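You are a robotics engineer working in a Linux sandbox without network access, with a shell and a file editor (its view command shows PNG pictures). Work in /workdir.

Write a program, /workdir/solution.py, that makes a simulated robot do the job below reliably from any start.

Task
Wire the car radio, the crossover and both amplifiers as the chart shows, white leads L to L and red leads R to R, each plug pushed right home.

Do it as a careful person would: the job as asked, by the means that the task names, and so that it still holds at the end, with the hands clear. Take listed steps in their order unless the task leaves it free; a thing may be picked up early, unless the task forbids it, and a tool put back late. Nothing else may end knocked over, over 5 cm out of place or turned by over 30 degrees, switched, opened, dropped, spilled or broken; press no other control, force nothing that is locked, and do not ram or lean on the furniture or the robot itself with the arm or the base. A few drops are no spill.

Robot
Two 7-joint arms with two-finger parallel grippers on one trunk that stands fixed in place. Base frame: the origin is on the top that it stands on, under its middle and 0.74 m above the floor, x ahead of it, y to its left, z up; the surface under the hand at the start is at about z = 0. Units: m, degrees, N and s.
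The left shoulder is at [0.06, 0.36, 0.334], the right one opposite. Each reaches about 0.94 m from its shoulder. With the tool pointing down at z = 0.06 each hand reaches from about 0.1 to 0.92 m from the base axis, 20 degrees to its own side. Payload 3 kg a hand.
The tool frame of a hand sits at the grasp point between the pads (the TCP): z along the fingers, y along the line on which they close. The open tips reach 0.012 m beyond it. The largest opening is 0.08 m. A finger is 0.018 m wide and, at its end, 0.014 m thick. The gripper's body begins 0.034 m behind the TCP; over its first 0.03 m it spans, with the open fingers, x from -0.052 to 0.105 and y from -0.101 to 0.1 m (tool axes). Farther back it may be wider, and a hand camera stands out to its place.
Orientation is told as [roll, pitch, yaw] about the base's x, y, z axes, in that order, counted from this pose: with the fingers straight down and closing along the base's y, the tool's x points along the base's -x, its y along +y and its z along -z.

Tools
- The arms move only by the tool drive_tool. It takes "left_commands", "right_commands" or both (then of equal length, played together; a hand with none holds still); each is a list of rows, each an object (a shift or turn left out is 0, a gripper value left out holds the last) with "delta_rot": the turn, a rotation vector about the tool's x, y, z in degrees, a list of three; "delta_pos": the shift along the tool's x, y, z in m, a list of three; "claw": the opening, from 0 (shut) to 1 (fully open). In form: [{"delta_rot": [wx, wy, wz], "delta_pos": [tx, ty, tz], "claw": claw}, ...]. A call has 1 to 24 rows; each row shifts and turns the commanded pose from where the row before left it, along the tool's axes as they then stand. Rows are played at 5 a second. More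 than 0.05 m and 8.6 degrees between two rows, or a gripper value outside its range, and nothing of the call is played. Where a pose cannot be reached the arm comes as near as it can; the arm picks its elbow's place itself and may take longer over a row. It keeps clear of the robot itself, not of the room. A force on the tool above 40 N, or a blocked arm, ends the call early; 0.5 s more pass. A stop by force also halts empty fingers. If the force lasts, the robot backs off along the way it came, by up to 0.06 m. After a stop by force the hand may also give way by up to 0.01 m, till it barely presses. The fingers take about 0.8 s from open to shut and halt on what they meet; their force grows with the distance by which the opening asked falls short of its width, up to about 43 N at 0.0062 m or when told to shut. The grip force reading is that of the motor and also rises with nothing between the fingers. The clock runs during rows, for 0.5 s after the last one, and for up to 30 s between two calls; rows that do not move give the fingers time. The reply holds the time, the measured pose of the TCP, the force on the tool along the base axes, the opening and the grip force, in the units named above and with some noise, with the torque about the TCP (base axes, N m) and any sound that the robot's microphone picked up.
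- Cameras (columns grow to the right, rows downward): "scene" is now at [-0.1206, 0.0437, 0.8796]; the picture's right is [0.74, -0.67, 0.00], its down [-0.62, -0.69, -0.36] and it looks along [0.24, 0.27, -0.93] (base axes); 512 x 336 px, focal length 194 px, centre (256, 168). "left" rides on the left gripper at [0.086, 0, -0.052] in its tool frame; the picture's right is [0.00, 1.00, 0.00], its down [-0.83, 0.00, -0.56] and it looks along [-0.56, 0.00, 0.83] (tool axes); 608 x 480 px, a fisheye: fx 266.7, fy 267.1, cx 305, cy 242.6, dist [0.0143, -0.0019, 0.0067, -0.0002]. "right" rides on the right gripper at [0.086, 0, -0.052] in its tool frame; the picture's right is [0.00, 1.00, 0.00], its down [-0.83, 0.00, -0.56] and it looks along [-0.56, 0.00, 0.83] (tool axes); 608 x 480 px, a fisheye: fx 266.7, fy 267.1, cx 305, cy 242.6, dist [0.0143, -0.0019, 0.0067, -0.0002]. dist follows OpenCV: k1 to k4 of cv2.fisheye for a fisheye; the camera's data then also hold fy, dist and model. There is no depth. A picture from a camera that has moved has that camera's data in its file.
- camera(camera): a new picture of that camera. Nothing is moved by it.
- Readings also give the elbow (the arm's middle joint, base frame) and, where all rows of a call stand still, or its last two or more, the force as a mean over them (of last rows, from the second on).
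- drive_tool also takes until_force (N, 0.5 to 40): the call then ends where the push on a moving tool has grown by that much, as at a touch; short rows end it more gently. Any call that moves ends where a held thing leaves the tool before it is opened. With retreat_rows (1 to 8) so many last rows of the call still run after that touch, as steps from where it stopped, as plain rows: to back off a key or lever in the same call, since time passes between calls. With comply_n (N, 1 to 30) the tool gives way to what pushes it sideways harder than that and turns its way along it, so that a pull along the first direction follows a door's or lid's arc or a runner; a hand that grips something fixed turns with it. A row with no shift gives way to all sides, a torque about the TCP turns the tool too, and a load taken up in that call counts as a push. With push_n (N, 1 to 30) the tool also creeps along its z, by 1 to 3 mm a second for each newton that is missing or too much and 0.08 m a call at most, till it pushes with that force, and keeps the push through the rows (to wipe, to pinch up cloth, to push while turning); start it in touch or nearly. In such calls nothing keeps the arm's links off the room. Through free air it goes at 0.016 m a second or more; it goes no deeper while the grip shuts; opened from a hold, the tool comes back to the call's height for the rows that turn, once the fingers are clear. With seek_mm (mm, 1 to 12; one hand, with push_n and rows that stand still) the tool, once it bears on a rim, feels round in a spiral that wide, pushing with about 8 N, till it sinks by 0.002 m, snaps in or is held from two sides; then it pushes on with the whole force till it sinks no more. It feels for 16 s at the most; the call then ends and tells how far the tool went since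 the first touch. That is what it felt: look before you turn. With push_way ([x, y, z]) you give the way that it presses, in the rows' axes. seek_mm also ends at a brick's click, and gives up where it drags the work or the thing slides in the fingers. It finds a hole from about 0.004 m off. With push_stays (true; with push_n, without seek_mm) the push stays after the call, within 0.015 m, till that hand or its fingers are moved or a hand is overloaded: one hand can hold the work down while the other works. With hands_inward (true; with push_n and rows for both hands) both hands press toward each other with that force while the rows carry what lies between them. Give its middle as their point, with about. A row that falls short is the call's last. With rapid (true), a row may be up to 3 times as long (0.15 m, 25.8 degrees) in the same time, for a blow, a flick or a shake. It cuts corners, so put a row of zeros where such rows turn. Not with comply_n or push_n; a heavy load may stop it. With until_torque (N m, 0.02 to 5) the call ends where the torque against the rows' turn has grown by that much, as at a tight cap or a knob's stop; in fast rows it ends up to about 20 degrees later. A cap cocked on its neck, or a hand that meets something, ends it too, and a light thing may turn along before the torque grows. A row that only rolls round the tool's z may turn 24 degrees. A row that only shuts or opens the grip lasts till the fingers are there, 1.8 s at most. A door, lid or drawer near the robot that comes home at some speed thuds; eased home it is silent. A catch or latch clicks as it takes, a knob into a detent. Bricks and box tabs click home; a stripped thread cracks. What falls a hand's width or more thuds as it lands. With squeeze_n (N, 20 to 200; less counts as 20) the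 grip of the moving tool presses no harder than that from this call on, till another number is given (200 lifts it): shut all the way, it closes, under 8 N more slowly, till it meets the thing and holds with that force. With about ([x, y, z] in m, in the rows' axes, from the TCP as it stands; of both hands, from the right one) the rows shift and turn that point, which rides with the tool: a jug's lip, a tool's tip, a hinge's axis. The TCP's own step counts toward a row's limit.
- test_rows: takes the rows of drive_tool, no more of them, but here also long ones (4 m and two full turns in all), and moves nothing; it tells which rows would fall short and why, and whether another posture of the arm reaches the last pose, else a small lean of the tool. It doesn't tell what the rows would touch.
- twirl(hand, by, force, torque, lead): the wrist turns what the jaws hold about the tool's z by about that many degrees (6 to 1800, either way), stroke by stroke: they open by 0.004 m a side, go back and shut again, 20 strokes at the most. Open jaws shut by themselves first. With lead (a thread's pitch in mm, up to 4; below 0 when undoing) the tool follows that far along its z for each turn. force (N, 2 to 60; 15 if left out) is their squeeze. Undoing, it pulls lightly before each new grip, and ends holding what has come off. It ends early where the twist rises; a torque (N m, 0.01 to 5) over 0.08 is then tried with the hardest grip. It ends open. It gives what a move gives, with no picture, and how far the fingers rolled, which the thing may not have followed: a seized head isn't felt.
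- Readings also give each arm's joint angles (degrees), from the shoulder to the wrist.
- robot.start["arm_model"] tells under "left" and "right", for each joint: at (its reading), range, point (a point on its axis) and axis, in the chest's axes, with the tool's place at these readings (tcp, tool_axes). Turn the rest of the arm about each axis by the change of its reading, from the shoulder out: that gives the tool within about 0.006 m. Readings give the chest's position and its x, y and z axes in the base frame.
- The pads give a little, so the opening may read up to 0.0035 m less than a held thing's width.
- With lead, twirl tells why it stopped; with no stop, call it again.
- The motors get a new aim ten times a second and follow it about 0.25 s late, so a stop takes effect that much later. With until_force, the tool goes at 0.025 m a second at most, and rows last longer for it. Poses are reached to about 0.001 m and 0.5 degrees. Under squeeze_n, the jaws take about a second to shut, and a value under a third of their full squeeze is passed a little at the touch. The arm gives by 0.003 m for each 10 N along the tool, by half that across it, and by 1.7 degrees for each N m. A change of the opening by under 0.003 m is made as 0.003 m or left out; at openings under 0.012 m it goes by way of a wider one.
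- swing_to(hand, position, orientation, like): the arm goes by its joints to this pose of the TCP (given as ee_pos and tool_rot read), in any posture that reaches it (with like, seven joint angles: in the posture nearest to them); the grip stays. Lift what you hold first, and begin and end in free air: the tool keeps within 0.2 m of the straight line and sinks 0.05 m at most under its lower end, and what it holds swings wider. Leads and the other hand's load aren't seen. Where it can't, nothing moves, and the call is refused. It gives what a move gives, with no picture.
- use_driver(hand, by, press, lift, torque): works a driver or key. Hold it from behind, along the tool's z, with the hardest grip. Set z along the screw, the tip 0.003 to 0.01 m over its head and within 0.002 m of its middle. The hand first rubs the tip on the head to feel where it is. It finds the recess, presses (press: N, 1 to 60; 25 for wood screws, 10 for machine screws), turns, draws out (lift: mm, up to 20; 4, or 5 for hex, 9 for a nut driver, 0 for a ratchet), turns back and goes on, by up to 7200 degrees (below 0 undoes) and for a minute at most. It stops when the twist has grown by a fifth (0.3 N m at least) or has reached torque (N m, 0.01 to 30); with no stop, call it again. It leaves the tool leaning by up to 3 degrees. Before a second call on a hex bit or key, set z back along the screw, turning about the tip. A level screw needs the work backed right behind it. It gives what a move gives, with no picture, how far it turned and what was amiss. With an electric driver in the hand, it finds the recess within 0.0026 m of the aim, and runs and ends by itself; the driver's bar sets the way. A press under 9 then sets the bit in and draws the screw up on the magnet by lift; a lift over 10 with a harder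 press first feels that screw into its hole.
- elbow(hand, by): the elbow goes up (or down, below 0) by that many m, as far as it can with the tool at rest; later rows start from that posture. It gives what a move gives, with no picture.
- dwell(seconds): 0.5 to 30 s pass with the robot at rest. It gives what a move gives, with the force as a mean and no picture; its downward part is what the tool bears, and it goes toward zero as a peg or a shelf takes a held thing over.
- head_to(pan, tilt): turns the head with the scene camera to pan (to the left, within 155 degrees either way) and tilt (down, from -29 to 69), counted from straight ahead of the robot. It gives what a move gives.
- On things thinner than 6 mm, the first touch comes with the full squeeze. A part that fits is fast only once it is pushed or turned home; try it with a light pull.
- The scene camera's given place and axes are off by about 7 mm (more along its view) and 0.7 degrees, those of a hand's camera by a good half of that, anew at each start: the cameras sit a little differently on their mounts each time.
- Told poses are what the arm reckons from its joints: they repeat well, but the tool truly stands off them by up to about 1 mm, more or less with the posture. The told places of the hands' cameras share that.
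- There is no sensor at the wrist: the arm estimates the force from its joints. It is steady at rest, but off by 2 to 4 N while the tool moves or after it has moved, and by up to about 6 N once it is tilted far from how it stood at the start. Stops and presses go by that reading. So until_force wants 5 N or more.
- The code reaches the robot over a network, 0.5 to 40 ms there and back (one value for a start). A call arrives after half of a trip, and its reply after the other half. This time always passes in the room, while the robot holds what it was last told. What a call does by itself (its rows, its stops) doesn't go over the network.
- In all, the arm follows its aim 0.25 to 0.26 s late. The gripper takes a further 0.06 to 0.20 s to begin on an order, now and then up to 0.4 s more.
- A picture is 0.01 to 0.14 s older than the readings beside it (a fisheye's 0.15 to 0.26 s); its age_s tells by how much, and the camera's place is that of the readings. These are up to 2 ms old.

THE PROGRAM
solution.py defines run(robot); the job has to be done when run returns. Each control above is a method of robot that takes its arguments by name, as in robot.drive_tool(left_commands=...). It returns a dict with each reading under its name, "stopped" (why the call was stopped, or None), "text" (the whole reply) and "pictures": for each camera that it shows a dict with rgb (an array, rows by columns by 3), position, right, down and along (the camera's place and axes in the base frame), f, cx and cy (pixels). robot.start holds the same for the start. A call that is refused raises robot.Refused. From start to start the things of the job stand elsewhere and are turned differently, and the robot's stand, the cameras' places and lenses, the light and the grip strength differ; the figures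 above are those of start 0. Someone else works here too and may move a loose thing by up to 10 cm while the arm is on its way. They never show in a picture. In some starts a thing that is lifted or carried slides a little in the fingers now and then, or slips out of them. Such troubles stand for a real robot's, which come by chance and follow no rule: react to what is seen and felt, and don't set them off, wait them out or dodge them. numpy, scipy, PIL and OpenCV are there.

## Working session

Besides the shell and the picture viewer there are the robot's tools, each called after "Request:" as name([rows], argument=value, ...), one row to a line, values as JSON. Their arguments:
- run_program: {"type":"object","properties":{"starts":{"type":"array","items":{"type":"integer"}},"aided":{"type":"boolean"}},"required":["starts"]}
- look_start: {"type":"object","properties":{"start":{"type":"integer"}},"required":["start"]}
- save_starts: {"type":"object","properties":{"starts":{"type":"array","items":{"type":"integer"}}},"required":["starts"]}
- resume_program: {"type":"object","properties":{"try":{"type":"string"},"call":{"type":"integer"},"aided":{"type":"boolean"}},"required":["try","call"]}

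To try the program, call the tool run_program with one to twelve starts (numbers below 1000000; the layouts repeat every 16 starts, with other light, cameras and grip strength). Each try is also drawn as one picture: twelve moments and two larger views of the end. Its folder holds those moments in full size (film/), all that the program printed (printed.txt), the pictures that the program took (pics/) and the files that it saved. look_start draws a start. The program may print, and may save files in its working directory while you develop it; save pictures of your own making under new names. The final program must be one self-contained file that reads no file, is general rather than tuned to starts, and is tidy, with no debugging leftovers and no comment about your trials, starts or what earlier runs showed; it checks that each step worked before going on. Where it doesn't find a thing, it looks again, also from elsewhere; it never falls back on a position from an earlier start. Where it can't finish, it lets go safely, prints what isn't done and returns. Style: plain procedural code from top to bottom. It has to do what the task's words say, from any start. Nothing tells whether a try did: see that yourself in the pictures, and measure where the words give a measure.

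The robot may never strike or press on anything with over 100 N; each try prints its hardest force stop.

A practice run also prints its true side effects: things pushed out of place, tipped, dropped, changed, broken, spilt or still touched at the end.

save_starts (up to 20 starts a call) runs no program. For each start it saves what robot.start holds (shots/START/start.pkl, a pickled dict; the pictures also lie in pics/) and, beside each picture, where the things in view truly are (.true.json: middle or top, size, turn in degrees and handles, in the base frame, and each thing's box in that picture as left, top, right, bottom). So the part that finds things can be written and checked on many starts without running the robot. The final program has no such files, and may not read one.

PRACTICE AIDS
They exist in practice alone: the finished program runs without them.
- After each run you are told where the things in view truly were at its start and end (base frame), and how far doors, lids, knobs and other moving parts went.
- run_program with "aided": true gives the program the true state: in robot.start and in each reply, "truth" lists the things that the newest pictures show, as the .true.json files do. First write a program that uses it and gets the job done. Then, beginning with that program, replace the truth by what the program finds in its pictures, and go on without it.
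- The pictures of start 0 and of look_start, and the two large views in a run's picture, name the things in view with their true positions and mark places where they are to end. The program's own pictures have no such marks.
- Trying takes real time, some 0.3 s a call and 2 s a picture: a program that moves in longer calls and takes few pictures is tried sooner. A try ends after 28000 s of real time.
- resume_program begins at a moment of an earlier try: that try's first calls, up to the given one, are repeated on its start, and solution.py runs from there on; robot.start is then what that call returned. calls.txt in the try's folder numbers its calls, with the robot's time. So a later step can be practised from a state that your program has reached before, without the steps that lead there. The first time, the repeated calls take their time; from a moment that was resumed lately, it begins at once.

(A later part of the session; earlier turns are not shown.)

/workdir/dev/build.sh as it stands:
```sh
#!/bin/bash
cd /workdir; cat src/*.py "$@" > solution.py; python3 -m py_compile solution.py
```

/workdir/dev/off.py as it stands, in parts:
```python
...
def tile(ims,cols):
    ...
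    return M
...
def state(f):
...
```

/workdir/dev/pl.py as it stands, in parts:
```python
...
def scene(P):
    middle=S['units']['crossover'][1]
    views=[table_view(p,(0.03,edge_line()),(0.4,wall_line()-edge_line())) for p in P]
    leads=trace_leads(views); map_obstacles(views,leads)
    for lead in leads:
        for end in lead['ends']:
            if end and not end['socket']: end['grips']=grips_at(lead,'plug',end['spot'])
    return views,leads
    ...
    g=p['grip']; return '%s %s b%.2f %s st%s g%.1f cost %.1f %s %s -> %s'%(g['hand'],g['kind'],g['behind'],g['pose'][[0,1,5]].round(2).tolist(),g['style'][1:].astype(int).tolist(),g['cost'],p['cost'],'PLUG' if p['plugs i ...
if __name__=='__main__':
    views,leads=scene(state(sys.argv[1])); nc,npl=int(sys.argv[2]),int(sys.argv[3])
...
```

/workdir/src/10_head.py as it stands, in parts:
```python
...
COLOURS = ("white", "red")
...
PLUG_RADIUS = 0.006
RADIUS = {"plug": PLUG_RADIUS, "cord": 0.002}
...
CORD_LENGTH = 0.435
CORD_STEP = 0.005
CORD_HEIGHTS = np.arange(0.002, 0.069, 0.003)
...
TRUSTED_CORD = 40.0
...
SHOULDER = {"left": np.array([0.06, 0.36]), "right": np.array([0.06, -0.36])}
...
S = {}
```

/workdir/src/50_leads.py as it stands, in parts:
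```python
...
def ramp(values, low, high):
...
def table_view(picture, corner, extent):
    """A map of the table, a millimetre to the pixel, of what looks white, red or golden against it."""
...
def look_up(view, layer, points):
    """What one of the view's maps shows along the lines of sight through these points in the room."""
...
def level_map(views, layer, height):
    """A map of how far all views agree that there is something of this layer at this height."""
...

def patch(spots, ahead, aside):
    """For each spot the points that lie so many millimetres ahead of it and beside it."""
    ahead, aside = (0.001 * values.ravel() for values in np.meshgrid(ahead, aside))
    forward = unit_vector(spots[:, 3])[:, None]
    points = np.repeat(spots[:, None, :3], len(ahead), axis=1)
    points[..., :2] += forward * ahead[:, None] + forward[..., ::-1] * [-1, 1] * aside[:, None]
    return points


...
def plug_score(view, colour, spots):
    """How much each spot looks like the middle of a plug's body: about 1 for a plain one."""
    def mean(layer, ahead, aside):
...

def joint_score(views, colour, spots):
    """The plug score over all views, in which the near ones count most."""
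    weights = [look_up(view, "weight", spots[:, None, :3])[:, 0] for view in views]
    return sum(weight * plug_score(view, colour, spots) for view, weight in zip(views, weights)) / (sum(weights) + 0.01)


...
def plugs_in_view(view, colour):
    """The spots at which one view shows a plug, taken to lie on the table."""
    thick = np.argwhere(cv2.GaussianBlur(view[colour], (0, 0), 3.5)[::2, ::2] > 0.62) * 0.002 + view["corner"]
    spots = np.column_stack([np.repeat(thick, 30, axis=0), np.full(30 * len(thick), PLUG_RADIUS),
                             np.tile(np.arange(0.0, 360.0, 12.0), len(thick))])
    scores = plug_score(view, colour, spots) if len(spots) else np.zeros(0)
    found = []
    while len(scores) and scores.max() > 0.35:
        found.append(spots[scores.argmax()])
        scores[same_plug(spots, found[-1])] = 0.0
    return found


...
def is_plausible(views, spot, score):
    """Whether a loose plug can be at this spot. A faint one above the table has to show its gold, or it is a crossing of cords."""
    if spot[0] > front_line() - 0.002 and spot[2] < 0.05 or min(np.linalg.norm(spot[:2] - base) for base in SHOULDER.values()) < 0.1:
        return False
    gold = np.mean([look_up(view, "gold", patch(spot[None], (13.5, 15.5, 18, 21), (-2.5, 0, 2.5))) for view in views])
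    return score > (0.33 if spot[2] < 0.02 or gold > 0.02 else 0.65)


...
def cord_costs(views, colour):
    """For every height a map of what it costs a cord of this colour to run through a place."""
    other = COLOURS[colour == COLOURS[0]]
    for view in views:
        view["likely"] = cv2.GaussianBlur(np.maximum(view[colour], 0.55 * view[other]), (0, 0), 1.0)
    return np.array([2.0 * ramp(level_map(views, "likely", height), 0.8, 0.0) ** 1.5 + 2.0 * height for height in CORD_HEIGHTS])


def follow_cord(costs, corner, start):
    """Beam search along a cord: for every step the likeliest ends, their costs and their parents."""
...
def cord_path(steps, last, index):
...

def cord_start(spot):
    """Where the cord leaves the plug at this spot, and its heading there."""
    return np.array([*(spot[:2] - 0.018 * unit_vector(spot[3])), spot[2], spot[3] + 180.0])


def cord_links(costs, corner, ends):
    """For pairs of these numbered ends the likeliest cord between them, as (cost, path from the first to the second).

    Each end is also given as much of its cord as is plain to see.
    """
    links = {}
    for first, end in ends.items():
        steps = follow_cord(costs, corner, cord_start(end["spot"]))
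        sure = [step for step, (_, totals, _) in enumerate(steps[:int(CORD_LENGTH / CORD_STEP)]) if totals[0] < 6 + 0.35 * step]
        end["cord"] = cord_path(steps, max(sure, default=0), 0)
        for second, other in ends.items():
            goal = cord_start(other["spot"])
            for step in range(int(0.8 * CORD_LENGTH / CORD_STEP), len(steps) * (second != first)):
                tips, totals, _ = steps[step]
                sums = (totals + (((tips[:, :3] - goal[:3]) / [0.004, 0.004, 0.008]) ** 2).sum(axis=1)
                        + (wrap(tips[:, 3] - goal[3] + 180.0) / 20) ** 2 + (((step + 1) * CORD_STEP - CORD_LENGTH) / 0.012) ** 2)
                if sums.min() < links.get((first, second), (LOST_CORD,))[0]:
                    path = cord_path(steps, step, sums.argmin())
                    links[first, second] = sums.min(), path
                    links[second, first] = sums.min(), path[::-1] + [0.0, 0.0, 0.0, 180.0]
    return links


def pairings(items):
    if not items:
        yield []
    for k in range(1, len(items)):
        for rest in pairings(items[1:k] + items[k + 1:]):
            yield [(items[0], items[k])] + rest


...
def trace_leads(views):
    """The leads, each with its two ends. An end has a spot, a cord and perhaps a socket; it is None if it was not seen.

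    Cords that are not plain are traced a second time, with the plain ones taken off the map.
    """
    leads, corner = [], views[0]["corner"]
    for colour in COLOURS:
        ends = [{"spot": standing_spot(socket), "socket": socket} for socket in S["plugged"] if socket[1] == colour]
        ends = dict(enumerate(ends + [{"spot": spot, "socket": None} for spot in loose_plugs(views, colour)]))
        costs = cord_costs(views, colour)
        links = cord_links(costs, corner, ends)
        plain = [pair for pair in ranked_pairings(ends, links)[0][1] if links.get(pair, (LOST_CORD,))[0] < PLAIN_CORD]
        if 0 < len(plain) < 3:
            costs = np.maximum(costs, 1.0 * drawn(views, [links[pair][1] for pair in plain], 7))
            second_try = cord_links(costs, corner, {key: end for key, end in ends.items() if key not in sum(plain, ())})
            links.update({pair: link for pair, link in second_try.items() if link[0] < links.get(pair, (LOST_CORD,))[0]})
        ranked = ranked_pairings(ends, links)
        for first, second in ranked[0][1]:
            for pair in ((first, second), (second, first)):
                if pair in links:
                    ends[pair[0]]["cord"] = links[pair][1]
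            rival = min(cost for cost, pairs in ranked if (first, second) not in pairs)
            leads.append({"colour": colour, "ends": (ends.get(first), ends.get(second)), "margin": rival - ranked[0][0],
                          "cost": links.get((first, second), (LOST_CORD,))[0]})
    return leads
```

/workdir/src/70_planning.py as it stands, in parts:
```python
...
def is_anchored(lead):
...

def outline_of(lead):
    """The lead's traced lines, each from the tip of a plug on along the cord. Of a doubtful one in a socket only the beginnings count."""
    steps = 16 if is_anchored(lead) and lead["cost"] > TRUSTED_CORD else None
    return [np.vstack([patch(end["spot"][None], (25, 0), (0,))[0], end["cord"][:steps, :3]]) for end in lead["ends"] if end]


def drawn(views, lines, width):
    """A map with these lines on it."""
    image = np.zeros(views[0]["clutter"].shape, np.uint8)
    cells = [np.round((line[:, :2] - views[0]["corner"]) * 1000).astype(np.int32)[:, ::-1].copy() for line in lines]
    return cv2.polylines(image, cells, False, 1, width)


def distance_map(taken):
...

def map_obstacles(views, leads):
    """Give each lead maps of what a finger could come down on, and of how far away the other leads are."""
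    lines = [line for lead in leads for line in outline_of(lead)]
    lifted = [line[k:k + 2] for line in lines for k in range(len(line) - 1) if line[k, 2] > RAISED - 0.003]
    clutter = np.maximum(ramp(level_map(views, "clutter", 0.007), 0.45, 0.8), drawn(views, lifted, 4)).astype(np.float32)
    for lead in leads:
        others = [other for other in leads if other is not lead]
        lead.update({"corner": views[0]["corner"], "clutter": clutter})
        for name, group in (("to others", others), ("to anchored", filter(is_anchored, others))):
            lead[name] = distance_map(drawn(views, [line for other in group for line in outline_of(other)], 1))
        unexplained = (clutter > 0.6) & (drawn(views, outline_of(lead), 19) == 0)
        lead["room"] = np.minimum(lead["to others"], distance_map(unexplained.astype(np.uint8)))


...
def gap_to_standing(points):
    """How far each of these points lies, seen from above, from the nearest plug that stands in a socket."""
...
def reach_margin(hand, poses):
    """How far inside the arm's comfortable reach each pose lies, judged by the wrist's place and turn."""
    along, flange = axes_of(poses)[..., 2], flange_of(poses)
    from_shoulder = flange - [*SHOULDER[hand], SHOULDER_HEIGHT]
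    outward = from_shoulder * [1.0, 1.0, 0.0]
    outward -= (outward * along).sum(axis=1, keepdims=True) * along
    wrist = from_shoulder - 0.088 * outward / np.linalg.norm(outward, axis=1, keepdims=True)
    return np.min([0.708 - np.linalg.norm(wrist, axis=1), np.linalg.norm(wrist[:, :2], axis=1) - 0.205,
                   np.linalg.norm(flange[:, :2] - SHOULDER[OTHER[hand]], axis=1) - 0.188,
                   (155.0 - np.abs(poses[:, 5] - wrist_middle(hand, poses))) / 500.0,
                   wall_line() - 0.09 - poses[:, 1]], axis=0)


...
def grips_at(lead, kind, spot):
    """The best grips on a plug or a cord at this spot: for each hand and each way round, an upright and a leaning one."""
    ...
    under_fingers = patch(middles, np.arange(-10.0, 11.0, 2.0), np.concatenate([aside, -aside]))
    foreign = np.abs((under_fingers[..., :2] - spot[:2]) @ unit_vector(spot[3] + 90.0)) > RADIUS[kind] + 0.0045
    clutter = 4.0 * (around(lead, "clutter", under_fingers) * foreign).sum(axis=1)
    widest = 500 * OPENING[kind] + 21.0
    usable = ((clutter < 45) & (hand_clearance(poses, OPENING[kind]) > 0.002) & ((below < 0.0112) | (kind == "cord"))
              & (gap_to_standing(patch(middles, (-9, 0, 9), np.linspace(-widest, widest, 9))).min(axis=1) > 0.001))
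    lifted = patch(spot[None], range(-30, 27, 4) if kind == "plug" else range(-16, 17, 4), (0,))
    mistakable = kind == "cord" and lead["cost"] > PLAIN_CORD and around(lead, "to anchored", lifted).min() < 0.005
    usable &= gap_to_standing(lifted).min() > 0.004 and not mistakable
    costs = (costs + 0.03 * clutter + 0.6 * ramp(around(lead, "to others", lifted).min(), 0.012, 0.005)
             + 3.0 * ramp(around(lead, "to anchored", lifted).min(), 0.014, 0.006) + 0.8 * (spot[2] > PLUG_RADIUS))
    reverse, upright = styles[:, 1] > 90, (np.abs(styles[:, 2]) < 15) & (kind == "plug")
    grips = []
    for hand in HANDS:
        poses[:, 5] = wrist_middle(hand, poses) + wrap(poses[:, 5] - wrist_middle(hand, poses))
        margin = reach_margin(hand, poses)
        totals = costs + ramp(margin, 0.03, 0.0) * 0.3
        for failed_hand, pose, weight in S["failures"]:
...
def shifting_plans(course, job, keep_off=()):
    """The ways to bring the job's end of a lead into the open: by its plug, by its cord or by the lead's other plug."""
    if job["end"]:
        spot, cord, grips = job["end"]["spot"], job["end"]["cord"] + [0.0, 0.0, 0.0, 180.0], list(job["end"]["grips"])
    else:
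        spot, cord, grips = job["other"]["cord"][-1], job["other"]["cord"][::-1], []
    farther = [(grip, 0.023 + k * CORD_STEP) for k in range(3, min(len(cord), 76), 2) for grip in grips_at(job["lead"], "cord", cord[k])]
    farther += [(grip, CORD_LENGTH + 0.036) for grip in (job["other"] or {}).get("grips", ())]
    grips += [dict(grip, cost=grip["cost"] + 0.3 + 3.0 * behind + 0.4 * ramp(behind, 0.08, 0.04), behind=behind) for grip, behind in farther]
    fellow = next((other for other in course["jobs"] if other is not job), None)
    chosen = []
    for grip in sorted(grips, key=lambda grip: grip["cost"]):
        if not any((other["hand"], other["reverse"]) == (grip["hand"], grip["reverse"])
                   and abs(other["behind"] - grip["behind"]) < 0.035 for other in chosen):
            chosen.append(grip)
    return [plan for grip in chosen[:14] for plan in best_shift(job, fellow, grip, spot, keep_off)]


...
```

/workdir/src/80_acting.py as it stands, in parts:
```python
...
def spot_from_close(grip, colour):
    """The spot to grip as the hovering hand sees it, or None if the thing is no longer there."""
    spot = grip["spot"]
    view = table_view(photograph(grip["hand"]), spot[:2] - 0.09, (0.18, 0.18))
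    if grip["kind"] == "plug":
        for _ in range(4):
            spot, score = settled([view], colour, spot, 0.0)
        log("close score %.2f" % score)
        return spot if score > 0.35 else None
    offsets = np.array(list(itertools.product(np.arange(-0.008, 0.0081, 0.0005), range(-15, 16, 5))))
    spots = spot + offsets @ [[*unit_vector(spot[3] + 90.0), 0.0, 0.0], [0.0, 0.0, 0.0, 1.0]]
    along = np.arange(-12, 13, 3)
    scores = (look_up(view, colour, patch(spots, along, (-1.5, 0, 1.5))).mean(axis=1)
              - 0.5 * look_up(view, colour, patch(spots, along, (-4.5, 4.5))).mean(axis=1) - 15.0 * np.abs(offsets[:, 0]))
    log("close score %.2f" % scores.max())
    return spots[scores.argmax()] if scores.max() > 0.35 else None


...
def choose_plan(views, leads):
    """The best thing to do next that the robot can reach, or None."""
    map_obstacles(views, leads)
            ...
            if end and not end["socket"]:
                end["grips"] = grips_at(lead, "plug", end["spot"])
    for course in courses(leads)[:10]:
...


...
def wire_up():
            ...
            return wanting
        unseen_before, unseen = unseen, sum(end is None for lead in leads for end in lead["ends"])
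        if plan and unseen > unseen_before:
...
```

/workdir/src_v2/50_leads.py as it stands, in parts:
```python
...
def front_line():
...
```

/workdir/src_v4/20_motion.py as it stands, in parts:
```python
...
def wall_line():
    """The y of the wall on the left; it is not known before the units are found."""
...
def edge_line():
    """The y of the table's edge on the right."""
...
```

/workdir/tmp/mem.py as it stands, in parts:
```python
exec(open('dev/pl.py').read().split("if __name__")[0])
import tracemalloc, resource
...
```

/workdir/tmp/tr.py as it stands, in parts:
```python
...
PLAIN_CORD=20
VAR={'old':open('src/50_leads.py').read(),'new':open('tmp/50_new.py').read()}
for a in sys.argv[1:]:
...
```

```bash
cd /workdir && python3 - <<'E'
p='src/50_leads.py'; s=open(p).read()
def rep(old,new):
    global s
    assert s.count(old)==1,old; s=s.replace(old,new)
rep('''    return np.array([2.0 * ramp(level_map(views, "likely", height), 0.8, 0.0) ** 1.5 + 2.0 * height for height in CORD_HEIGHTS])
''','''    return np.array([np.float16(2.0 * ramp(level_map(views, "likely", height), 0.8, 0.0) ** 1.5 + 2.0 * height) for height in CORD_HEIGHTS])
''')
rep('costs = np.maximum(costs, 1.0 * drawn(views, [links[pair][1] for pair in plain], 7))','costs = np.maximum(costs, drawn(views, [links[pair][1] for pair in plain], 7))')
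rep('''def cord_start(spot):
''','''def plain_part(steps):
    """As much of a followed cord as is plain to see."""
    plain = [step for step, (_, totals, _) in enumerate(steps[:int(CORD_LENGTH / CORD_STEP)]) if totals[0] < 6 + 0.35 * step]
    return cord_path(steps, max(plain, default=0), 0)


def cord_start(spot):
''')
rep('''        sure = [step for step, (_, totals, _) in enumerate(steps[:int(CORD_LENGTH / CORD_STEP)]) if totals[0] < 6 + 0.35 * step]
        end["cord"] = cord_path(steps, max(sure, default=0), 0)
''','''        end["cord"] = plain_part(steps)
''')
rep('''def pairings(items):
''','''def cord_score(view, colour, spots, length):
    """How much each spot looks like the middle of a straight piece of cord, so many millimetres long: about 1 for a plain one."""
    along = np.linspace(-length / 2, length / 2, 9)
    return (look_up(view, colour, patch(spots, along, (-1.5, 0, 1.5))).mean(axis=1)
            - 0.5 * look_up(view, colour, patch(spots, along, (-4.5, 4.5))).mean(axis=1))


def stray_end(views, colour, costs, ends):
    """For a lead that shows no plug: an end made up from a cord that belongs to none of these ends, or None."""
    corner = views[0]["corner"]
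    apart = distance_map(drawn(views, [line for end in ends for line in outline_of(end)], 1)) > 0.03
    cells = np.argwhere(((level_map(views, colour, RADIUS["cord"]) > 0.6) & apart)[::2, ::2]) * 0.002 + corner
    cells = cells[cells[:, 0] < front_line() - 0.02]
    if len(cells) < 30:
        return None
    spots = np.column_stack([np.repeat(cells, 15, axis=0), np.full(15 * len(cells), RADIUS["cord"]), np.tile(np.arange(0.0, 180.0, 12.0), len(cells))])
    weights = [look_up(view, "weight", spots[:, None, :3])[:, 0] for view in views]
    scores = sum(weight * cord_score(view, colour, spots, 40) for view, weight in zip(views, weights)) / (sum(weights) + 0.01)
    if "stray" in S: S["stray"].append((colour, len(cells), scores.max().round(2), spots[scores.argmax()].round(3)))
    if scores.max() < 0.5:
        return None
    back, on = (plain_part(follow_cord(costs, corner, spots[scores.argmax()] + [0.0, 0.0, 0.0, turn]))[:40] for turn in (180.0, 0.0))
    return {"spot": back[-1], "socket": None, "unseen": True, "cord": np.vstack([back[::-1] - [0.0, 0.0, 0.0, 180.0], on])}


def pairings(items):
''')
open(p,'w').write(s)
E
cat > tmp/st.py <<'E'
exec(open('dev/pl.py').read().split("if __name__")[0])
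def outline_of(end): return [np.vstack([patch(end["spot"][None], (25, 0), (0,))[0], end["cord"][:, :3]])]
for f in sys.argv[1:]:
    P=state(f); S['stray']=[]
    views=[table_view(p,(0.03,edge_line()),(0.4,wall_line()-edge_line())) for p in P]
    leads=trace_leads(views)
    for c in COLOURS:
        e=stray_end(views,c,cord_costs(views,c),[e for l in leads if l['colour']==c for e in l['ends'] if e])
    print(f[5:],[int(l['cost']) for l in leads],sum(e is None for l in leads for e in l['ends']),S['stray'],flush=True)
E
(python3 tmp/st.py runs/031_start46/state{10,12,14,20,24,27,30}.pkl runs/031_start3[2-5]/state01.pkl > tmp/o1.txt &  python3 tmp/st.py runs/031_start3[3-5]/state{10,20,29}.pkl runs/029_start30/state{40,55}.pkl runs/031_start4[02]/state11.pkl > tmp/o2.txt; wait); cat tmp/o1.txt tmp/o2.txt
```

```text
031_start46/state10.pkl [8, 16, 80, 7, 9, 7] 0 [('white', 37, 0.38, array([0.054, 0.274, 0.002, 0.   ]))]
031_start46/state12.pkl [8, 16, 80, 9, 6, 8] 1 [('white', 240, 0.65, array([ 0.376,  0.642,  0.002, 12.   ]))]
031_start46/state14.pkl [9, 12, 80, 6, 5, 7] 1 [('white', 42, 0.45, array([ 0.308,  0.59 ,  0.002, 24.   ]))]
031_start46/state20.pkl [10, 12, 80, 8, 8, 5] 2 [('white', 393, 0.78, array([ 0.304,  0.628,  0.002, 12.   ]))]
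031_start46/state24.pkl [11, 20, 80, 8, 7, 7] 2 [('white', 414, 0.83, array([ 0.29 ,  0.58 ,  0.002, 24.   ]))]
031_start46/state27.pkl [13, 20, 80, 8, 8, 7] 2 [('white', 371, 0.66, array([ 0.312,  0.59 ,  0.002, 24.   ]))]
031_start46/state30.pkl [12, 23, 80, 8, 7, 7] 2 [('white', 373, 0.7, array([0.248, 0.572, 0.002, 0.   ]))]
031_start32/state01.pkl [6, 5, 5, 5, 5, 4] 0 [('white', 77, 0.45, array([  0.05 ,   0.273,   0.002, 168.   ]))]
031_start33/state01.pkl [4, 6, 5, 5, 8, 7] 0 [('white', 48, 0.38, array([0.044, 0.279, 0.002, 0.   ]))]
031_start34/state01.pkl [5, 17, 4, 9, 3, 5] 0 []
031_start35/state01.pkl [5, 8, 4, 4, 4, 4] 0 [('white', 34, 0.32, array([ 0.064, -0.276,  0.002,  0.   ]))]
031_start33/state10.pkl [21, 11, 6, 9, 7, 8] 0 [('white', 56, 0.36, array([0.046, 0.279, 0.002, 0.   ]))]
031_start34/state10.pkl [11, 6, 7, 7, 10, 4] 0 [('white', 37, 0.32, array([ 0.072,  0.273,  0.002, 24.   ]))]
031_start35/state10.pkl [10, 61, 5, 6, 8, 6] 0 [('white', 31, 0.29, array([ 0.064,  0.27 ,  0.002, 12.   ]))]
031_start33/state20.pkl [22, 14, 12, 9, 28, 20] 0 [('white', 62, 0.39, array([ 0.034,  0.469,  0.002, 96.   ]))]
031_start34/state20.pkl [12, 11, 80, 8, 10, 10] 0 [('white', 43, 0.32, array([ 0.06 ,  0.269,  0.002, 12.   ]))]
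031_start35/state20.pkl [9, 25, 5, 6, 8, 6] 0 [('white', 37, 0.28, array([ 0.064,  0.27 ,  0.002, 12.   ]))]
031_start33/state29.pkl [11, 25, 80, 56, 7, 11] 0 [('white', 47, 0.38, array([ 0.034,  0.465,  0.002, 96.   ]))]
031_start34/state29.pkl [11, 12, 12, 8, 11, 8] 0 [('white', 38, 0.33, array([ 0.06 ,  0.269,  0.002, 12.   ]))]
031_start35/state29.pkl [11, 80, 6, 7, 9, 11] 0 [('white', 43, 0.31, array([ 0.058, -0.276,  0.002, 12.   ]))]
029_start30/state40.pkl [12, 18, 24, 80, 80, 80] 0 [('white', 30, 0.29, array([ 0.032,  0.452,  0.002, 84.   ]))]
029_start30/state55.pkl [13, 19, 22, 80, 80, 6] 0 [('white', 42, 0.35, array([0.056, 0.274, 0.002, 0.   ]))]
031_start40/state11.pkl [9, 5, 12, 8, 6, 12] 0 []
031_start42/state11.pkl [11, 8, 65, 7, 9, 4] 0 [('white', 49, 0.33, array([ 0.054, -0.273,  0.002,  0.   ]))]
```

```bash
cd /workdir && python3 - <<'E'
def edit(p,*pairs):
    s=open(p).read()
    for old,new in pairs:
        assert s.count(old)==1,(p,old); s=s.replace(old,new)
    open(p,'w').write(s)
s=open('src/70_planning.py').read()
a=s.index('def drawn(views'); b=s.index('def map_obstacles')
moved=s[a:b]
edit('src/70_planning.py',(moved,''),
('''def outline_of(lead):
    """The lead's traced lines, each from the tip of a plug on along the cord. Of a doubtful one in a socket only the beginnings count."""
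    steps = 16 if is_anchored(lead) and lead["cost"] > TRUSTED_CORD else None
    return [np.vstack([patch(end["spot"][None], (25, 0), (0,))[0], end["cord"][:steps, :3]]) for end in lead["ends"] if end]
''','''def outline_of(lead):
    """The lead's traced lines. Of a doubtful trace from a socket only the beginning counts."""
    length = 18 if is_anchored(lead) and lead["cost"] > TRUSTED_CORD else None
    return [line_of(end)[:length] for end in lead["ends"] if end]
'''),
('''    usable &= gap_to_standing(lifted).min() > 0.004 and not mistakable
''','''    usable &= gap_to_standing(lifted).min() > 0.004 and spot[0] < front_line() + 0.012 and not mistakable
'''),
('''                   wall_line() - 0.09 - poses[:, 1]], axis=0)''','''                   wall_line() - 0.09 - np.maximum(poses[:, 1], flange[:, 1])], axis=0)'''))
s=open('src/50_leads.py').read()
a=s.index('def cord_score('); b=s.index('def pairings(')
edit('src/50_leads.py',
('def patch(spots, ahead, aside):',moved+'def patch(spots, ahead, aside):'),
('''def joint_score(views, colour, spots):
    """The plug score over all views, in which the near ones count most."""
    weights = [look_up(view, "weight", spots[:, None, :3])[:, 0] for view in views]
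    return sum(weight * plug_score(view, colour, spots) for view, weight in zip(views, weights)) / (sum(weights) + 0.01)
''','''def cord_score(view, colour, spots):
    """How much each spot looks like the middle of a piece of cord: about 1 for a plain one."""
    along = np.arange(-12, 13, 3)
    return (look_up(view, colour, patch(spots, along, (-1.5, 0, 1.5))).mean(axis=1)
            - 0.5 * look_up(view, colour, patch(spots, along, (-4.5, 4.5))).mean(axis=1))


def joint_score(views, colour, spots, score=plug_score):
    """The score over all views, in which the near ones count most."""
    weights = [look_up(view, "weight", spots[:, None, :3])[:, 0] for view in views]
    return sum(weight * score(view, colour, spots) for view, weight in zip(views, weights)) / (sum(weights) + 0.01)


def all_ways_round(places, height):
    """Spots at these places and this height, turned every way."""
    yaws = np.arange(0.0, 360.0, 12.0)
    return np.column_stack([np.repeat(places, len(yaws), axis=0), np.full(len(yaws) * len(places), height), np.tile(yaws, len(places))])


def gap_to_bases(places):
    return np.min([np.linalg.norm(places[..., :2] - base, axis=-1) for base in SHOULDER.values()], axis=0) - 0.1
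'''),
('''    spots = np.column_stack([np.repeat(thick, 30, axis=0), np.full(30 * len(thick), PLUG_RADIUS),
                             np.tile(np.arange(0.0, 360.0, 12.0), len(thick))])
''','''    spots = all_ways_round(thick, PLUG_RADIUS)
'''),
('''or min(np.linalg.norm(spot[:2] - base) for base in SHOULDER.values()) < 0.1:''','''or gap_to_bases(spot) < 0.0:'''),
(s[a:b],'''def line_of(end):
    """The line from the tip of this end's plug on along its cord."""
    return np.vstack([patch(end["spot"][None], (25, 0), (0,))[0], end["cord"][:, :3]])


def stray_end(views, colour, costs, ends):
    """For a lead that shows no plug: a stand-in for an end, on a cord that belongs to none of these ends, or None."""
    corner = views[0]["corner"]
    apart = distance_map(drawn(views, [line_of(end) for end in ends], 1)) > 0.03
    places = np.argwhere(((level_map(views, colour, RADIUS["cord"]) > 0.6) & apart)[::2, ::2]) * 0.002 + corner
    spots = all_ways_round(places[(places[:, 0] < front_line() - 0.02) & (gap_to_bases(places) > 0.015)], RADIUS["cord"])
    scores = joint_score(views, colour, spots, cord_score) if len(spots) else np.zeros(1)
    if scores.max() < 0.5:
        return None
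    back, on = (plain_part(follow_cord(costs, corner, spots[scores.argmax()] + [0.0, 0.0, 0.0, turn]))[:40] for turn in (180.0, 0.0))
    return {"spot": back[-1], "socket": None, "stand-in": True, "cord": np.vstack([back[::-1] - [0.0, 0.0, 0.0, 180.0], on])}


'''),
('''            rival = min(cost for cost, pairs in ranked if (first, second) not in pairs)
''','''            if first not in ends:
                ends[first] = stray_end(views, colour, costs, list(filter(None, ends.values())))
            rival = min(cost for cost, pairs in ranked if (first, second) not in pairs)
'''))
edit('src/80_acting.py',
('''    along = np.arange(-12, 13, 3)
    scores = (look_up(view, colour, patch(spots, along, (-1.5, 0, 1.5))).mean(axis=1)
              - 0.5 * look_up(view, colour, patch(spots, along, (-4.5, 4.5))).mean(axis=1) - 15.0 * np.abs(offsets[:, 0]))
''','''    scores = cord_score(view, colour, spots) - 15.0 * np.abs(offsets[:, 0])
'''),
('''                end["grips"] = grips_at(lead, "plug", end["spot"])''','''                end["grips"] = [] if "stand-in" in end else grips_at(lead, "plug", end["spot"])'''),
('''sum(end is None for lead in leads for end in lead["ends"])''','''sum(end is None or "stand-in" in end for lead in leads for end in lead["ends"])'''))
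edit('dev/pl.py',("end['grips']=grips_at(lead,'plug',end['spot'])","end['grips']=[] if 'stand-in' in end else grips_at(lead,'plug',end['spot'])"))
E
for r in 24 27 30; do echo "== $r"; python3 dev/pl.py runs/031_start46/state$r.pkl 1 3; done; python3 tmp/mem.py runs/031_start42/state13.pkl runs/031_start35/state05.pkl runs/031_start46/state30.pkl
```

```text
== 24
course 32.4 white
  job ('radio', 'white') [  0.232   0.57    0.005 356.   ] turn 4 effort 4.0 []
  job ('in', 'white') None turn 0 effort 4.0 []
      left cord b0.12 [0.25, 0.62, 2.0] st[180, 0, 0] g0.8 cost 2.7 shift radio/white -> [0.24, 0.63, 338.42]
      left cord b0.07 [0.21, 0.6, -115.0] st[0, -9, 0] g1.1 cost 2.8 shift radio/white -> [0.24, 0.63, 338.58]
      left cord b0.16 [0.29, 0.62, 14.0] st[180, 0, 0] g0.9 cost 2.8 shift radio/white -> [0.26, 0.63, 342.09]
== 27
course 32.6 white
  job ('radio', 'white') [  0.306   0.585   0.005 389.   ] turn -29 effort 4.0 []
  job ('in', 'white') None turn 0 effort 4.0 []
      left cord b0.15 [0.35, 0.63, 12.0] st[0, 0, 0] g0.7 cost 2.1 shift in/white -> [0.32, 0.66, 6.35]
      left cord b0.19 [0.31, 0.63, 12.0] st[0, 0, 0] g0.9 cost 2.2 shift in/white -> [0.32, 0.66, 5.5]
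      left cord b0.04 [0.29, 0.58, 20.0] st[0, 0, 0] g0.9 cost 2.5 shift radio/white -> [0.3, 0.62, 386.0]
== 30
course 32.4 white
  job ('radio', 'white') [  0.562   0.646   0.002 356.   ] turn 4 effort 4.0 []
  job ('in', 'white') None turn 0 effort 4.0 []
      left cord b0.19 [0.33, 0.63, 5.0] st[180, 0, 0] g1.0 cost 3.0 shift in/white -> [0.28, 0.67, 356.68]
      left cord b0.23 [0.37, 0.64, -3.0] st[165, 0, 0] g1.4 cost 3.4 shift in/white -> [0.32, 0.65, 352.64]
      left cord b0.24 [0.34, 0.63, 12.0] st[0, 0, 0] g1.0 cost 3.4 shift radio/white -> [0.34, 0.69, 363.73]
table_view extra MB 86 base 127 time 2.3 12
plugs_in_view extra MB 71 base 164 time 3.0 24
settled extra MB 0 base 164 time 6.5 224
cord_costs extra MB 47 base 163 time 1.9 6
cord_links extra MB 5 base 163 time 5.6 7
map_obstacles extra MB 36 base 143 time 0.3 3
grips_at extra MB 10 base 159 time 1.7 164
best_shift extra MB 21 base 125 time 5.6 47
416
```

```bash
cd /workdir && cat > dev/ed.py <<'E'
def edit(p,*pairs):
    s=open(p).read()
    for old,new in pairs:
        assert s.count(old)==1,(p,old); s=s.replace(old,new)
    open(p,'w').write(s)
E
python3 - <<'E'
exec(open('dev/ed.py').read())
edit('src/50_leads.py',
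('''    return np.array([np.float16(2.0 * ramp(level_map(views, "likely", height), 0.8, 0.0) ** 1.5 + 2.0 * height) for height in CORD_HEIGHTS])
''','''    costs = np.array([np.float16(2.0 * ramp(level_map(views, "likely", height), 0.8, 0.0) ** 1.5 + 2.0 * height) for height in CORD_HEIGHTS])
    costs[:, [0, -1]] = costs[:, :, [0, -1]] = 2.0
    return costs
'''),
('+ [0.0, 0.0, 0.0, turn]))[:40] for turn','+ [0.0, 0.0, 0.0, turn])) for turn'))
E
for r in 20 24 27 30; do echo "== $r"; python3 dev/pl.py runs/031_start46/state$r.pkl 1 3; done
```

```text
== 20
course 1.3 red
  job ('treble', 'red') [  0.15    0.077   0.008 247.8  ] turn 112 effort 0.3 [('l', -112, 0, 0.3), ('l', -112, 24, 1.0), ('r', 67, 0, 0.2), ('r', 247, 0, 0.0), ('r', 67, -24, 1.1), ('r', 247, 24, 1.0)]
      right plug b0.00 [0.15, 0.08, 67.8] st[180, 0, 0] g0.1 cost 0.3 PLUG treble/red -> [0.36, 0.04, 179.84]
      left plug b0.00 [0.15, 0.08, -112.2] st[0, 0, 0] g0.3 cost 0.4 PLUG treble/red -> [0.36, 0.04, -0.16]
      right plug b0.00 [0.15, 0.08, 247.8] st[0, 0, 0] g0.0 cost 3.2 PLUG treble/red -> [0.36, 0.04, -0.16]
== 24
course 33.7 white
  job ('radio', 'white') [  0.371   0.638   0.002 562.   ] turn 158 effort 4.0 []
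  job ('in', 'white') None turn 0 effort 4.0 []
      left cord b0.27 [0.3, 0.58, 26.0] st[180, 0, 0] g1.3 cost 2.2 shift in/white -> [0.22, 0.67, -237.92]
      left cord b0.26 [0.29, 0.58, -154.0] st[0, 0, 0] g1.3 cost 2.6 shift in/white -> [0.24, 0.65, -243.19]
      left cord b0.31 [0.34, 0.6, 17.0] st[180, 0, 0] g1.4 cost 2.7 shift in/white -> [0.28, 0.67, -253.03]
== 27
course 33.8 white
  job ('radio', 'white') [  0.284   0.622   0.005 551.   ] turn 169 effort 4.0 []
  job ('in', 'white') None turn 0 effort 4.0 []
      left cord b0.21 [0.35, 0.63, 5.0] st[0, 0, 0] g0.9 cost 2.3 shift in/white -> [0.16, 0.67, -181.93]
      left cord b0.08 [0.34, 0.63, 2.0] st[180, 0, 0] g0.7 cost 2.6 shift radio/white -> [0.28, 0.62, 609.37]
      left cord b0.04 [0.3, 0.62, 11.0] st[180, 0, 0] g1.0 cost 2.8 shift radio/white -> [0.28, 0.62, 611.0]
== 30
course 32.4 white
  job ('radio', 'white') [0.343 0.631 0.005 2.   ] turn -2 effort 4.0 []
  job ('in', 'white') None turn 0 effort 4.0 []
      left cord b0.08 [0.29, 0.62, 17.0] st[0, 0, 0] g0.6 cost 2.1 shift radio/white -> [0.32, 0.63, 8.82]
      left cord b0.13 [0.34, 0.6, 15.0] st[0, 0, 0] g0.7 cost 2.2 shift in/white -> [0.28, 0.64, 489.39]
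      left cord b0.12 [0.25, 0.62, 1.0] st[0, 0, 0] g0.7 cost 2.3 shift radio/white -> [0.32, 0.65, 8.58]
```

```bash
cd /workdir && python3 - <<'E'
exec(open('dev/ed.py').read())
s=open('src/50_leads.py').read()
a=s.index('    back, on = (plain_part'); b=s.index('def pairings(')
edit('src/50_leads.py',(s[a:b],'''    cord = max((plain_part(follow_cord(costs, corner, spots[scores.argmax()] + [0.0, 0.0, 0.0, turn])) for turn in (0.0, 180.0)), key=len)
    return {"spot": cord[0] - [0.0, 0.0, 0.0, 180.0], "socket": None, "stand-in": True, "cord": cord[:44]}


def is_seen(end):
    return end is not None and "stand-in" not in end


'''))
edit('src/70_planning.py',
('''    farther = [(grip, 0.023 + k * CORD_STEP) for k in''','''    first = 0.023 + (0.0 if is_seen(job["end"]) else max(CORD_LENGTH - len(cord) * CORD_STEP, 0.0))
    farther = [(grip, first + k * CORD_STEP) for k in'''))
edit('src/80_acting.py',
('''[] if "stand-in" in end else grips_at(lead, "plug", end["spot"])''','''grips_at(lead, "plug", end["spot"]) if is_seen(end) else []'''),
('''sum(end is None or "stand-in" in end for lead''','''sum(not is_seen(end) for lead'''))
E
for r in 24 27 30; do echo "== $r"; python3 dev/pl.py runs/031_start46/state$r.pkl 1 3; done; for s in 32 33 35; do echo "-- $s"; dev/lg.sh runs/031_start$s 150 | sed 's/ | .*//' | grep -v "^[0-9].*PLUG\|^[0-9].*shift\|^[0-9].*clear" ; done
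```

```text
== 24
course 33.7 white
  job ('radio', 'white') [   0.359    0.635    0.002 -168.   ] turn 168 effort 4.0 []
  job ('in', 'white') None turn 0 effort 4.0 []
      left cord b0.26 [0.3, 0.58, 26.0] st[180, 0, 0] g1.2 cost 2.4 shift in/white -> [0.14, 0.67, -190.0]
      left cord b0.30 [0.33, 0.6, 17.0] st[180, 0, 0] g1.4 cost 4.2 shift in/white -> [0.14, 0.67, -219.11]
      left cord b0.26 [0.3, 0.58, -154.0] st[0, 0, 0] g1.3 cost 4.7 shift in/white -> [0.32, 0.59, -160.0]
== 27
course 32.5 white
  job ('radio', 'white') [ 0.273  0.621  0.002 12.   ] turn -12 effort 4.0 []
  job ('in', 'white') None turn 0 effort 4.0 []
      left cord b0.25 [0.31, 0.59, 32.0] st[0, 0, 0] g1.1 cost 3.0 shift in/white -> [0.24, 0.67, 476.0]
      left cord b0.29 [0.27, 0.57, 10.0] st[0, 0, 0] g1.4 cost 3.2 shift in/white -> [0.24, 0.69, 473.55]
      left cord b0.25 [0.31, 0.59, -148.0] st[180, 0, 0] g1.3 cost 3.3 shift in/white -> [0.24, 0.67, 476.0]
== 30
course 32.5 white
  job ('radio', 'white') [ 0.359  0.635  0.002 12.   ] turn -12 effort 4.0 []
  job ('in', 'white') None turn 0 effort 4.0 []
      left cord b0.25 [0.34, 0.63, 12.0] st[0, 0, 0] g1.1 cost 3.4 shift radio/white -> [0.3, 0.67, 102.0]
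      left cord b0.29 [0.31, 0.63, 8.0] st[0, 0, 0] g1.2 cost 3.8 shift radio/white -> [0.32, 0.67, 97.6]
      left cord b0.26 [0.33, 0.63, -153.0] st[195, 9, 0] g2.1 cost 4.4 shift radio/white -> [0.3, 0.65, 102.0]
-- 32
 levelled at 0.0132 0.0108 32.8
 no grip [ 0.0008 -0.0001 0.0064] 0.0221
 ! call 459 t=778.6 drive_tool heard pop
 carry ended stopped in row 3 (left hand): changed by as much as was asked;
 push -17.1:0 -15.9:0 -14.5:3 -14.4:8 -14.4:14
 seek None [8.4 0.3 1.6] it sank and bears again,or is held from
 push -11.0:3 -11.0:8 -10.8:14 -10.3:18 -9.5:21
 seek None [ 9.2 0.9 -3.3] it sank and bears again,or is held from
 push -10.3:5 -10.2:9 -10.0:15 -9.7:19 -8.7:23
 levelled at 0.0139 0.0108 32.9
 not in reach right [ 0.277 0.302 0.012 0. 0. 99.8 ] [ 0.101 0.129 0.027 0. 0. 99.8 ]
23 t=1421 c844 in12
-- 33
 push -13.2:0 -11.4:0 -10.2:3 -10.1:8 -9.4:11 -8.9:13 -8.0:15 -6.2:15 -4.5:17 -3.0:17 -0.9:18 0.5:19
 seek None [16.6 0.4 0.3]
 push
 seek None [17.3 6.7 -2.8]
 push
 carry ended stopped in row 2 (left hand): changed by as much as was asked;
 ! call 159 t=244.5 drive_tool stopped in row 3 (right hand): passed its limit at 40 N ; the commande
 levelled at 0.0127 0.0109 34.9
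 carry ended stopped in row 2 (left hand): the held thing left the tool;
 push -13.6:0 -11.7:0 -11.1:4 -9.9:4 -9.7:9 -9.0:12 -8.4:15 -8.0:17 -7.2:21
 seek None [10.8 -6.8 5.4] the held thing left the tool; the comman
 push -2.9:0 -0.6:0 1.2:0
 not in reach left [ 0.244 -0.264 0.012 0. 0. -260. ] [ 0.252 -0.268 0.027 0. 0. -230. ]
 not in reach left [ 0.248 -0.244 0.012 0. 0. -107. ] [ 0.348 -0.344 0.027 0. 0. -47. ]
 not in reach left [ 0.259 -0.206 0.012 0. 0. -101. ] [ 0.332 -0.345 0.027 0. 0. -41. ]
 carry ended stopped in row 3 (right hand): changed by as much as was asked;
 ! call 740 t=1325.3 drive_tool heard pop
 carry ended stopped in row 8 (left hand): changed by as much as was asked;
 ! call 741 t=1326.7 drive_tool heard pop
 push -14.5:0 -12.6:-1 -10.5:0 -10.5:4 -9.8:6 -8.5:9 -8.2:12 -8.1:16
 seek None [10.4 -1. 0.7] it sank and bears again,or is held fro
 not in reach left [0.16 0.03 0.016 2.5 9. 8. ] [ 0.362 0.433 0.038 0. 9. -179.982]
30 t=1922 c1070 in12
-- 35
 levelled at 0.0138 0.0108 35.6
 not in reach right [ 0.147 0.226 0.015 0. -9. 151.2 ] [ 0.14 0.147 0.021 0. -9. 271.2 ]
 not in reach right [ 0.137 0.179 0.014 0. 0. -13. ] [ 0.364 0.332 0.038 0. 0. 179.942]
 not in reach right [ 0.137 0.179 0.014 0. 0. 167. ] [ 0.364 0.332 0.038 0. 0. -0.058]
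 carry ended stopped in row 5 (right hand): changed by as much as was asked;
 ! call 403 t=727.7 drive_tool heard pop
 ! call 427 t=768.9 drive_tool stopped in row 7 (right hand): passed its limit at 40 N ; the commande
 ! call 454 t=823.5 drive_tool stopped in row 1 (left hand): passed its limit at 40 N ; the commanded
 no grip [-0.0014 -0.0015 -0.0001] 0.0106
 not in reach right [ 0.298 0.154 0.012 0. 0. 35.942] [0.234 0.19 0.027 0. 0. 5.942]
 not in reach right [ 0.298 0.154 0.012 0. 0. 215.942] [ 0.234 0.19 0.027 0. 0. 185.942]
 ! call 551 t=983.7 drive_tool right: row 3 (other arm short by 0.004 m and 0.0 degrees)
 levelled at 0.0135 0.0108 34.3
 no grip [0.0006 0.0004 0.0037] 0.0156
 levelled at 0.0138 0.0108 35.4
 not in reach right [ 0.123 0.183 0.016 2.5 9. -16.8 ] [ 0.363 0.332 0.038 0. 9. 179.942]
 ! call 748 t=1293.2 drive_tool right: row 1 (other arm short by 0.014 m and 0.0 degrees)
 ! call 749 t=1293.9 drive_tool right: row 1 (other arm short by 0.038 m and 0.0 degrees)
 ! call 770 t=1335.6 drive_tool right: row 6 (other arm short by 0.018 m and 0.0 degrees)
 carry ended None [ 0.168 0.149 0.261 0. 0.1 59.9 ] 0.003
 not in reach left [ 0.258 -0.394 0.012 0. 0. -235.2 ] [ 0.238 -0.252 0.027 0. 0. -235.2 ]
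 not in reach left [ 0.258 -0.394 0.012 0. 0. -55.2 ] [ 0.198 -0.223 0.027 0. 0. -175.2 ]
 not in reach left [ 0.243 -0.359 0.014 0. -9. -229.2 ] [ 0.223 -0.217 0.027 0. -9. -229.2 ]
 not in reach left [ 0.279 -0.425 0.014 0. 12. -249.2 ] [ 0.26 -0.304 0.027 0. 12. -249.2 ]
 not in reach left [ 0.243 -0.359 0.014 0. 9. -49.2 ] [ 0.116 -0.146 0.027 0. 9. -169.2 ]
 not in reach left [ 0.249 -0.375 0.012 0. 0. -225.2 ] [ 0.231 -0.235 0.027 0. 0. -225.2 ]
 ! call 936 t=1641.1 drive_tool right: row 19 (row 19: the arm would meet the robot's body; short by 0.014 m and 3.0 degrees)
 carry ended None [ 0.182 -0.095 0.252 0. 9.2 18. ] 0.003
 ! call 938 t=1642.7 drive_tool right: row 2 (row 2: the arm would meet the robot's body; short by 0.006 m and 0.0 degrees)
 ! call 939 t=1643.4 drive_tool right: row 1 (row 1: the arm would meet the robot's body; short by 0.006 m and 0.0 degrees)
 ! call 940 t=1644.1 drive_tool right: row 1 (row 1: the arm would meet the robot's body; short by 0.045 m and 0.0 degrees)
 no grip [ 0.0001 -0.0005 0.0034] 0.0159
 no grip [0.0006 0.0002 0.0031] 0.0161
 not in reach left [ 0.139 -0.214 0.014 0. -12. -155.2 ] [ 0.181 -0.254 0.027 0. -12. -155.2 ]
 levelled at 0.0161 0.0106 40.5
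37 t=2146 c1223 in12
```

```bash
cd /workdir && dev/build.sh dev/debug.py dev/watch.py && rm -f runs/02[0-8]_*/notes.pkl && (nohup bash -c 'for i in $(seq 1 400); do echo "$(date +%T) $(free -m | awk "/Mem/{print \$3, \$7}") $(ps -eo rss,args | grep -i python | grep -v grep | awk "{printf \"%d \", \$1/1024}")"; sleep 10; done' > tmp/memlog.txt 2>&1 &)
```

```text
(no output)
```

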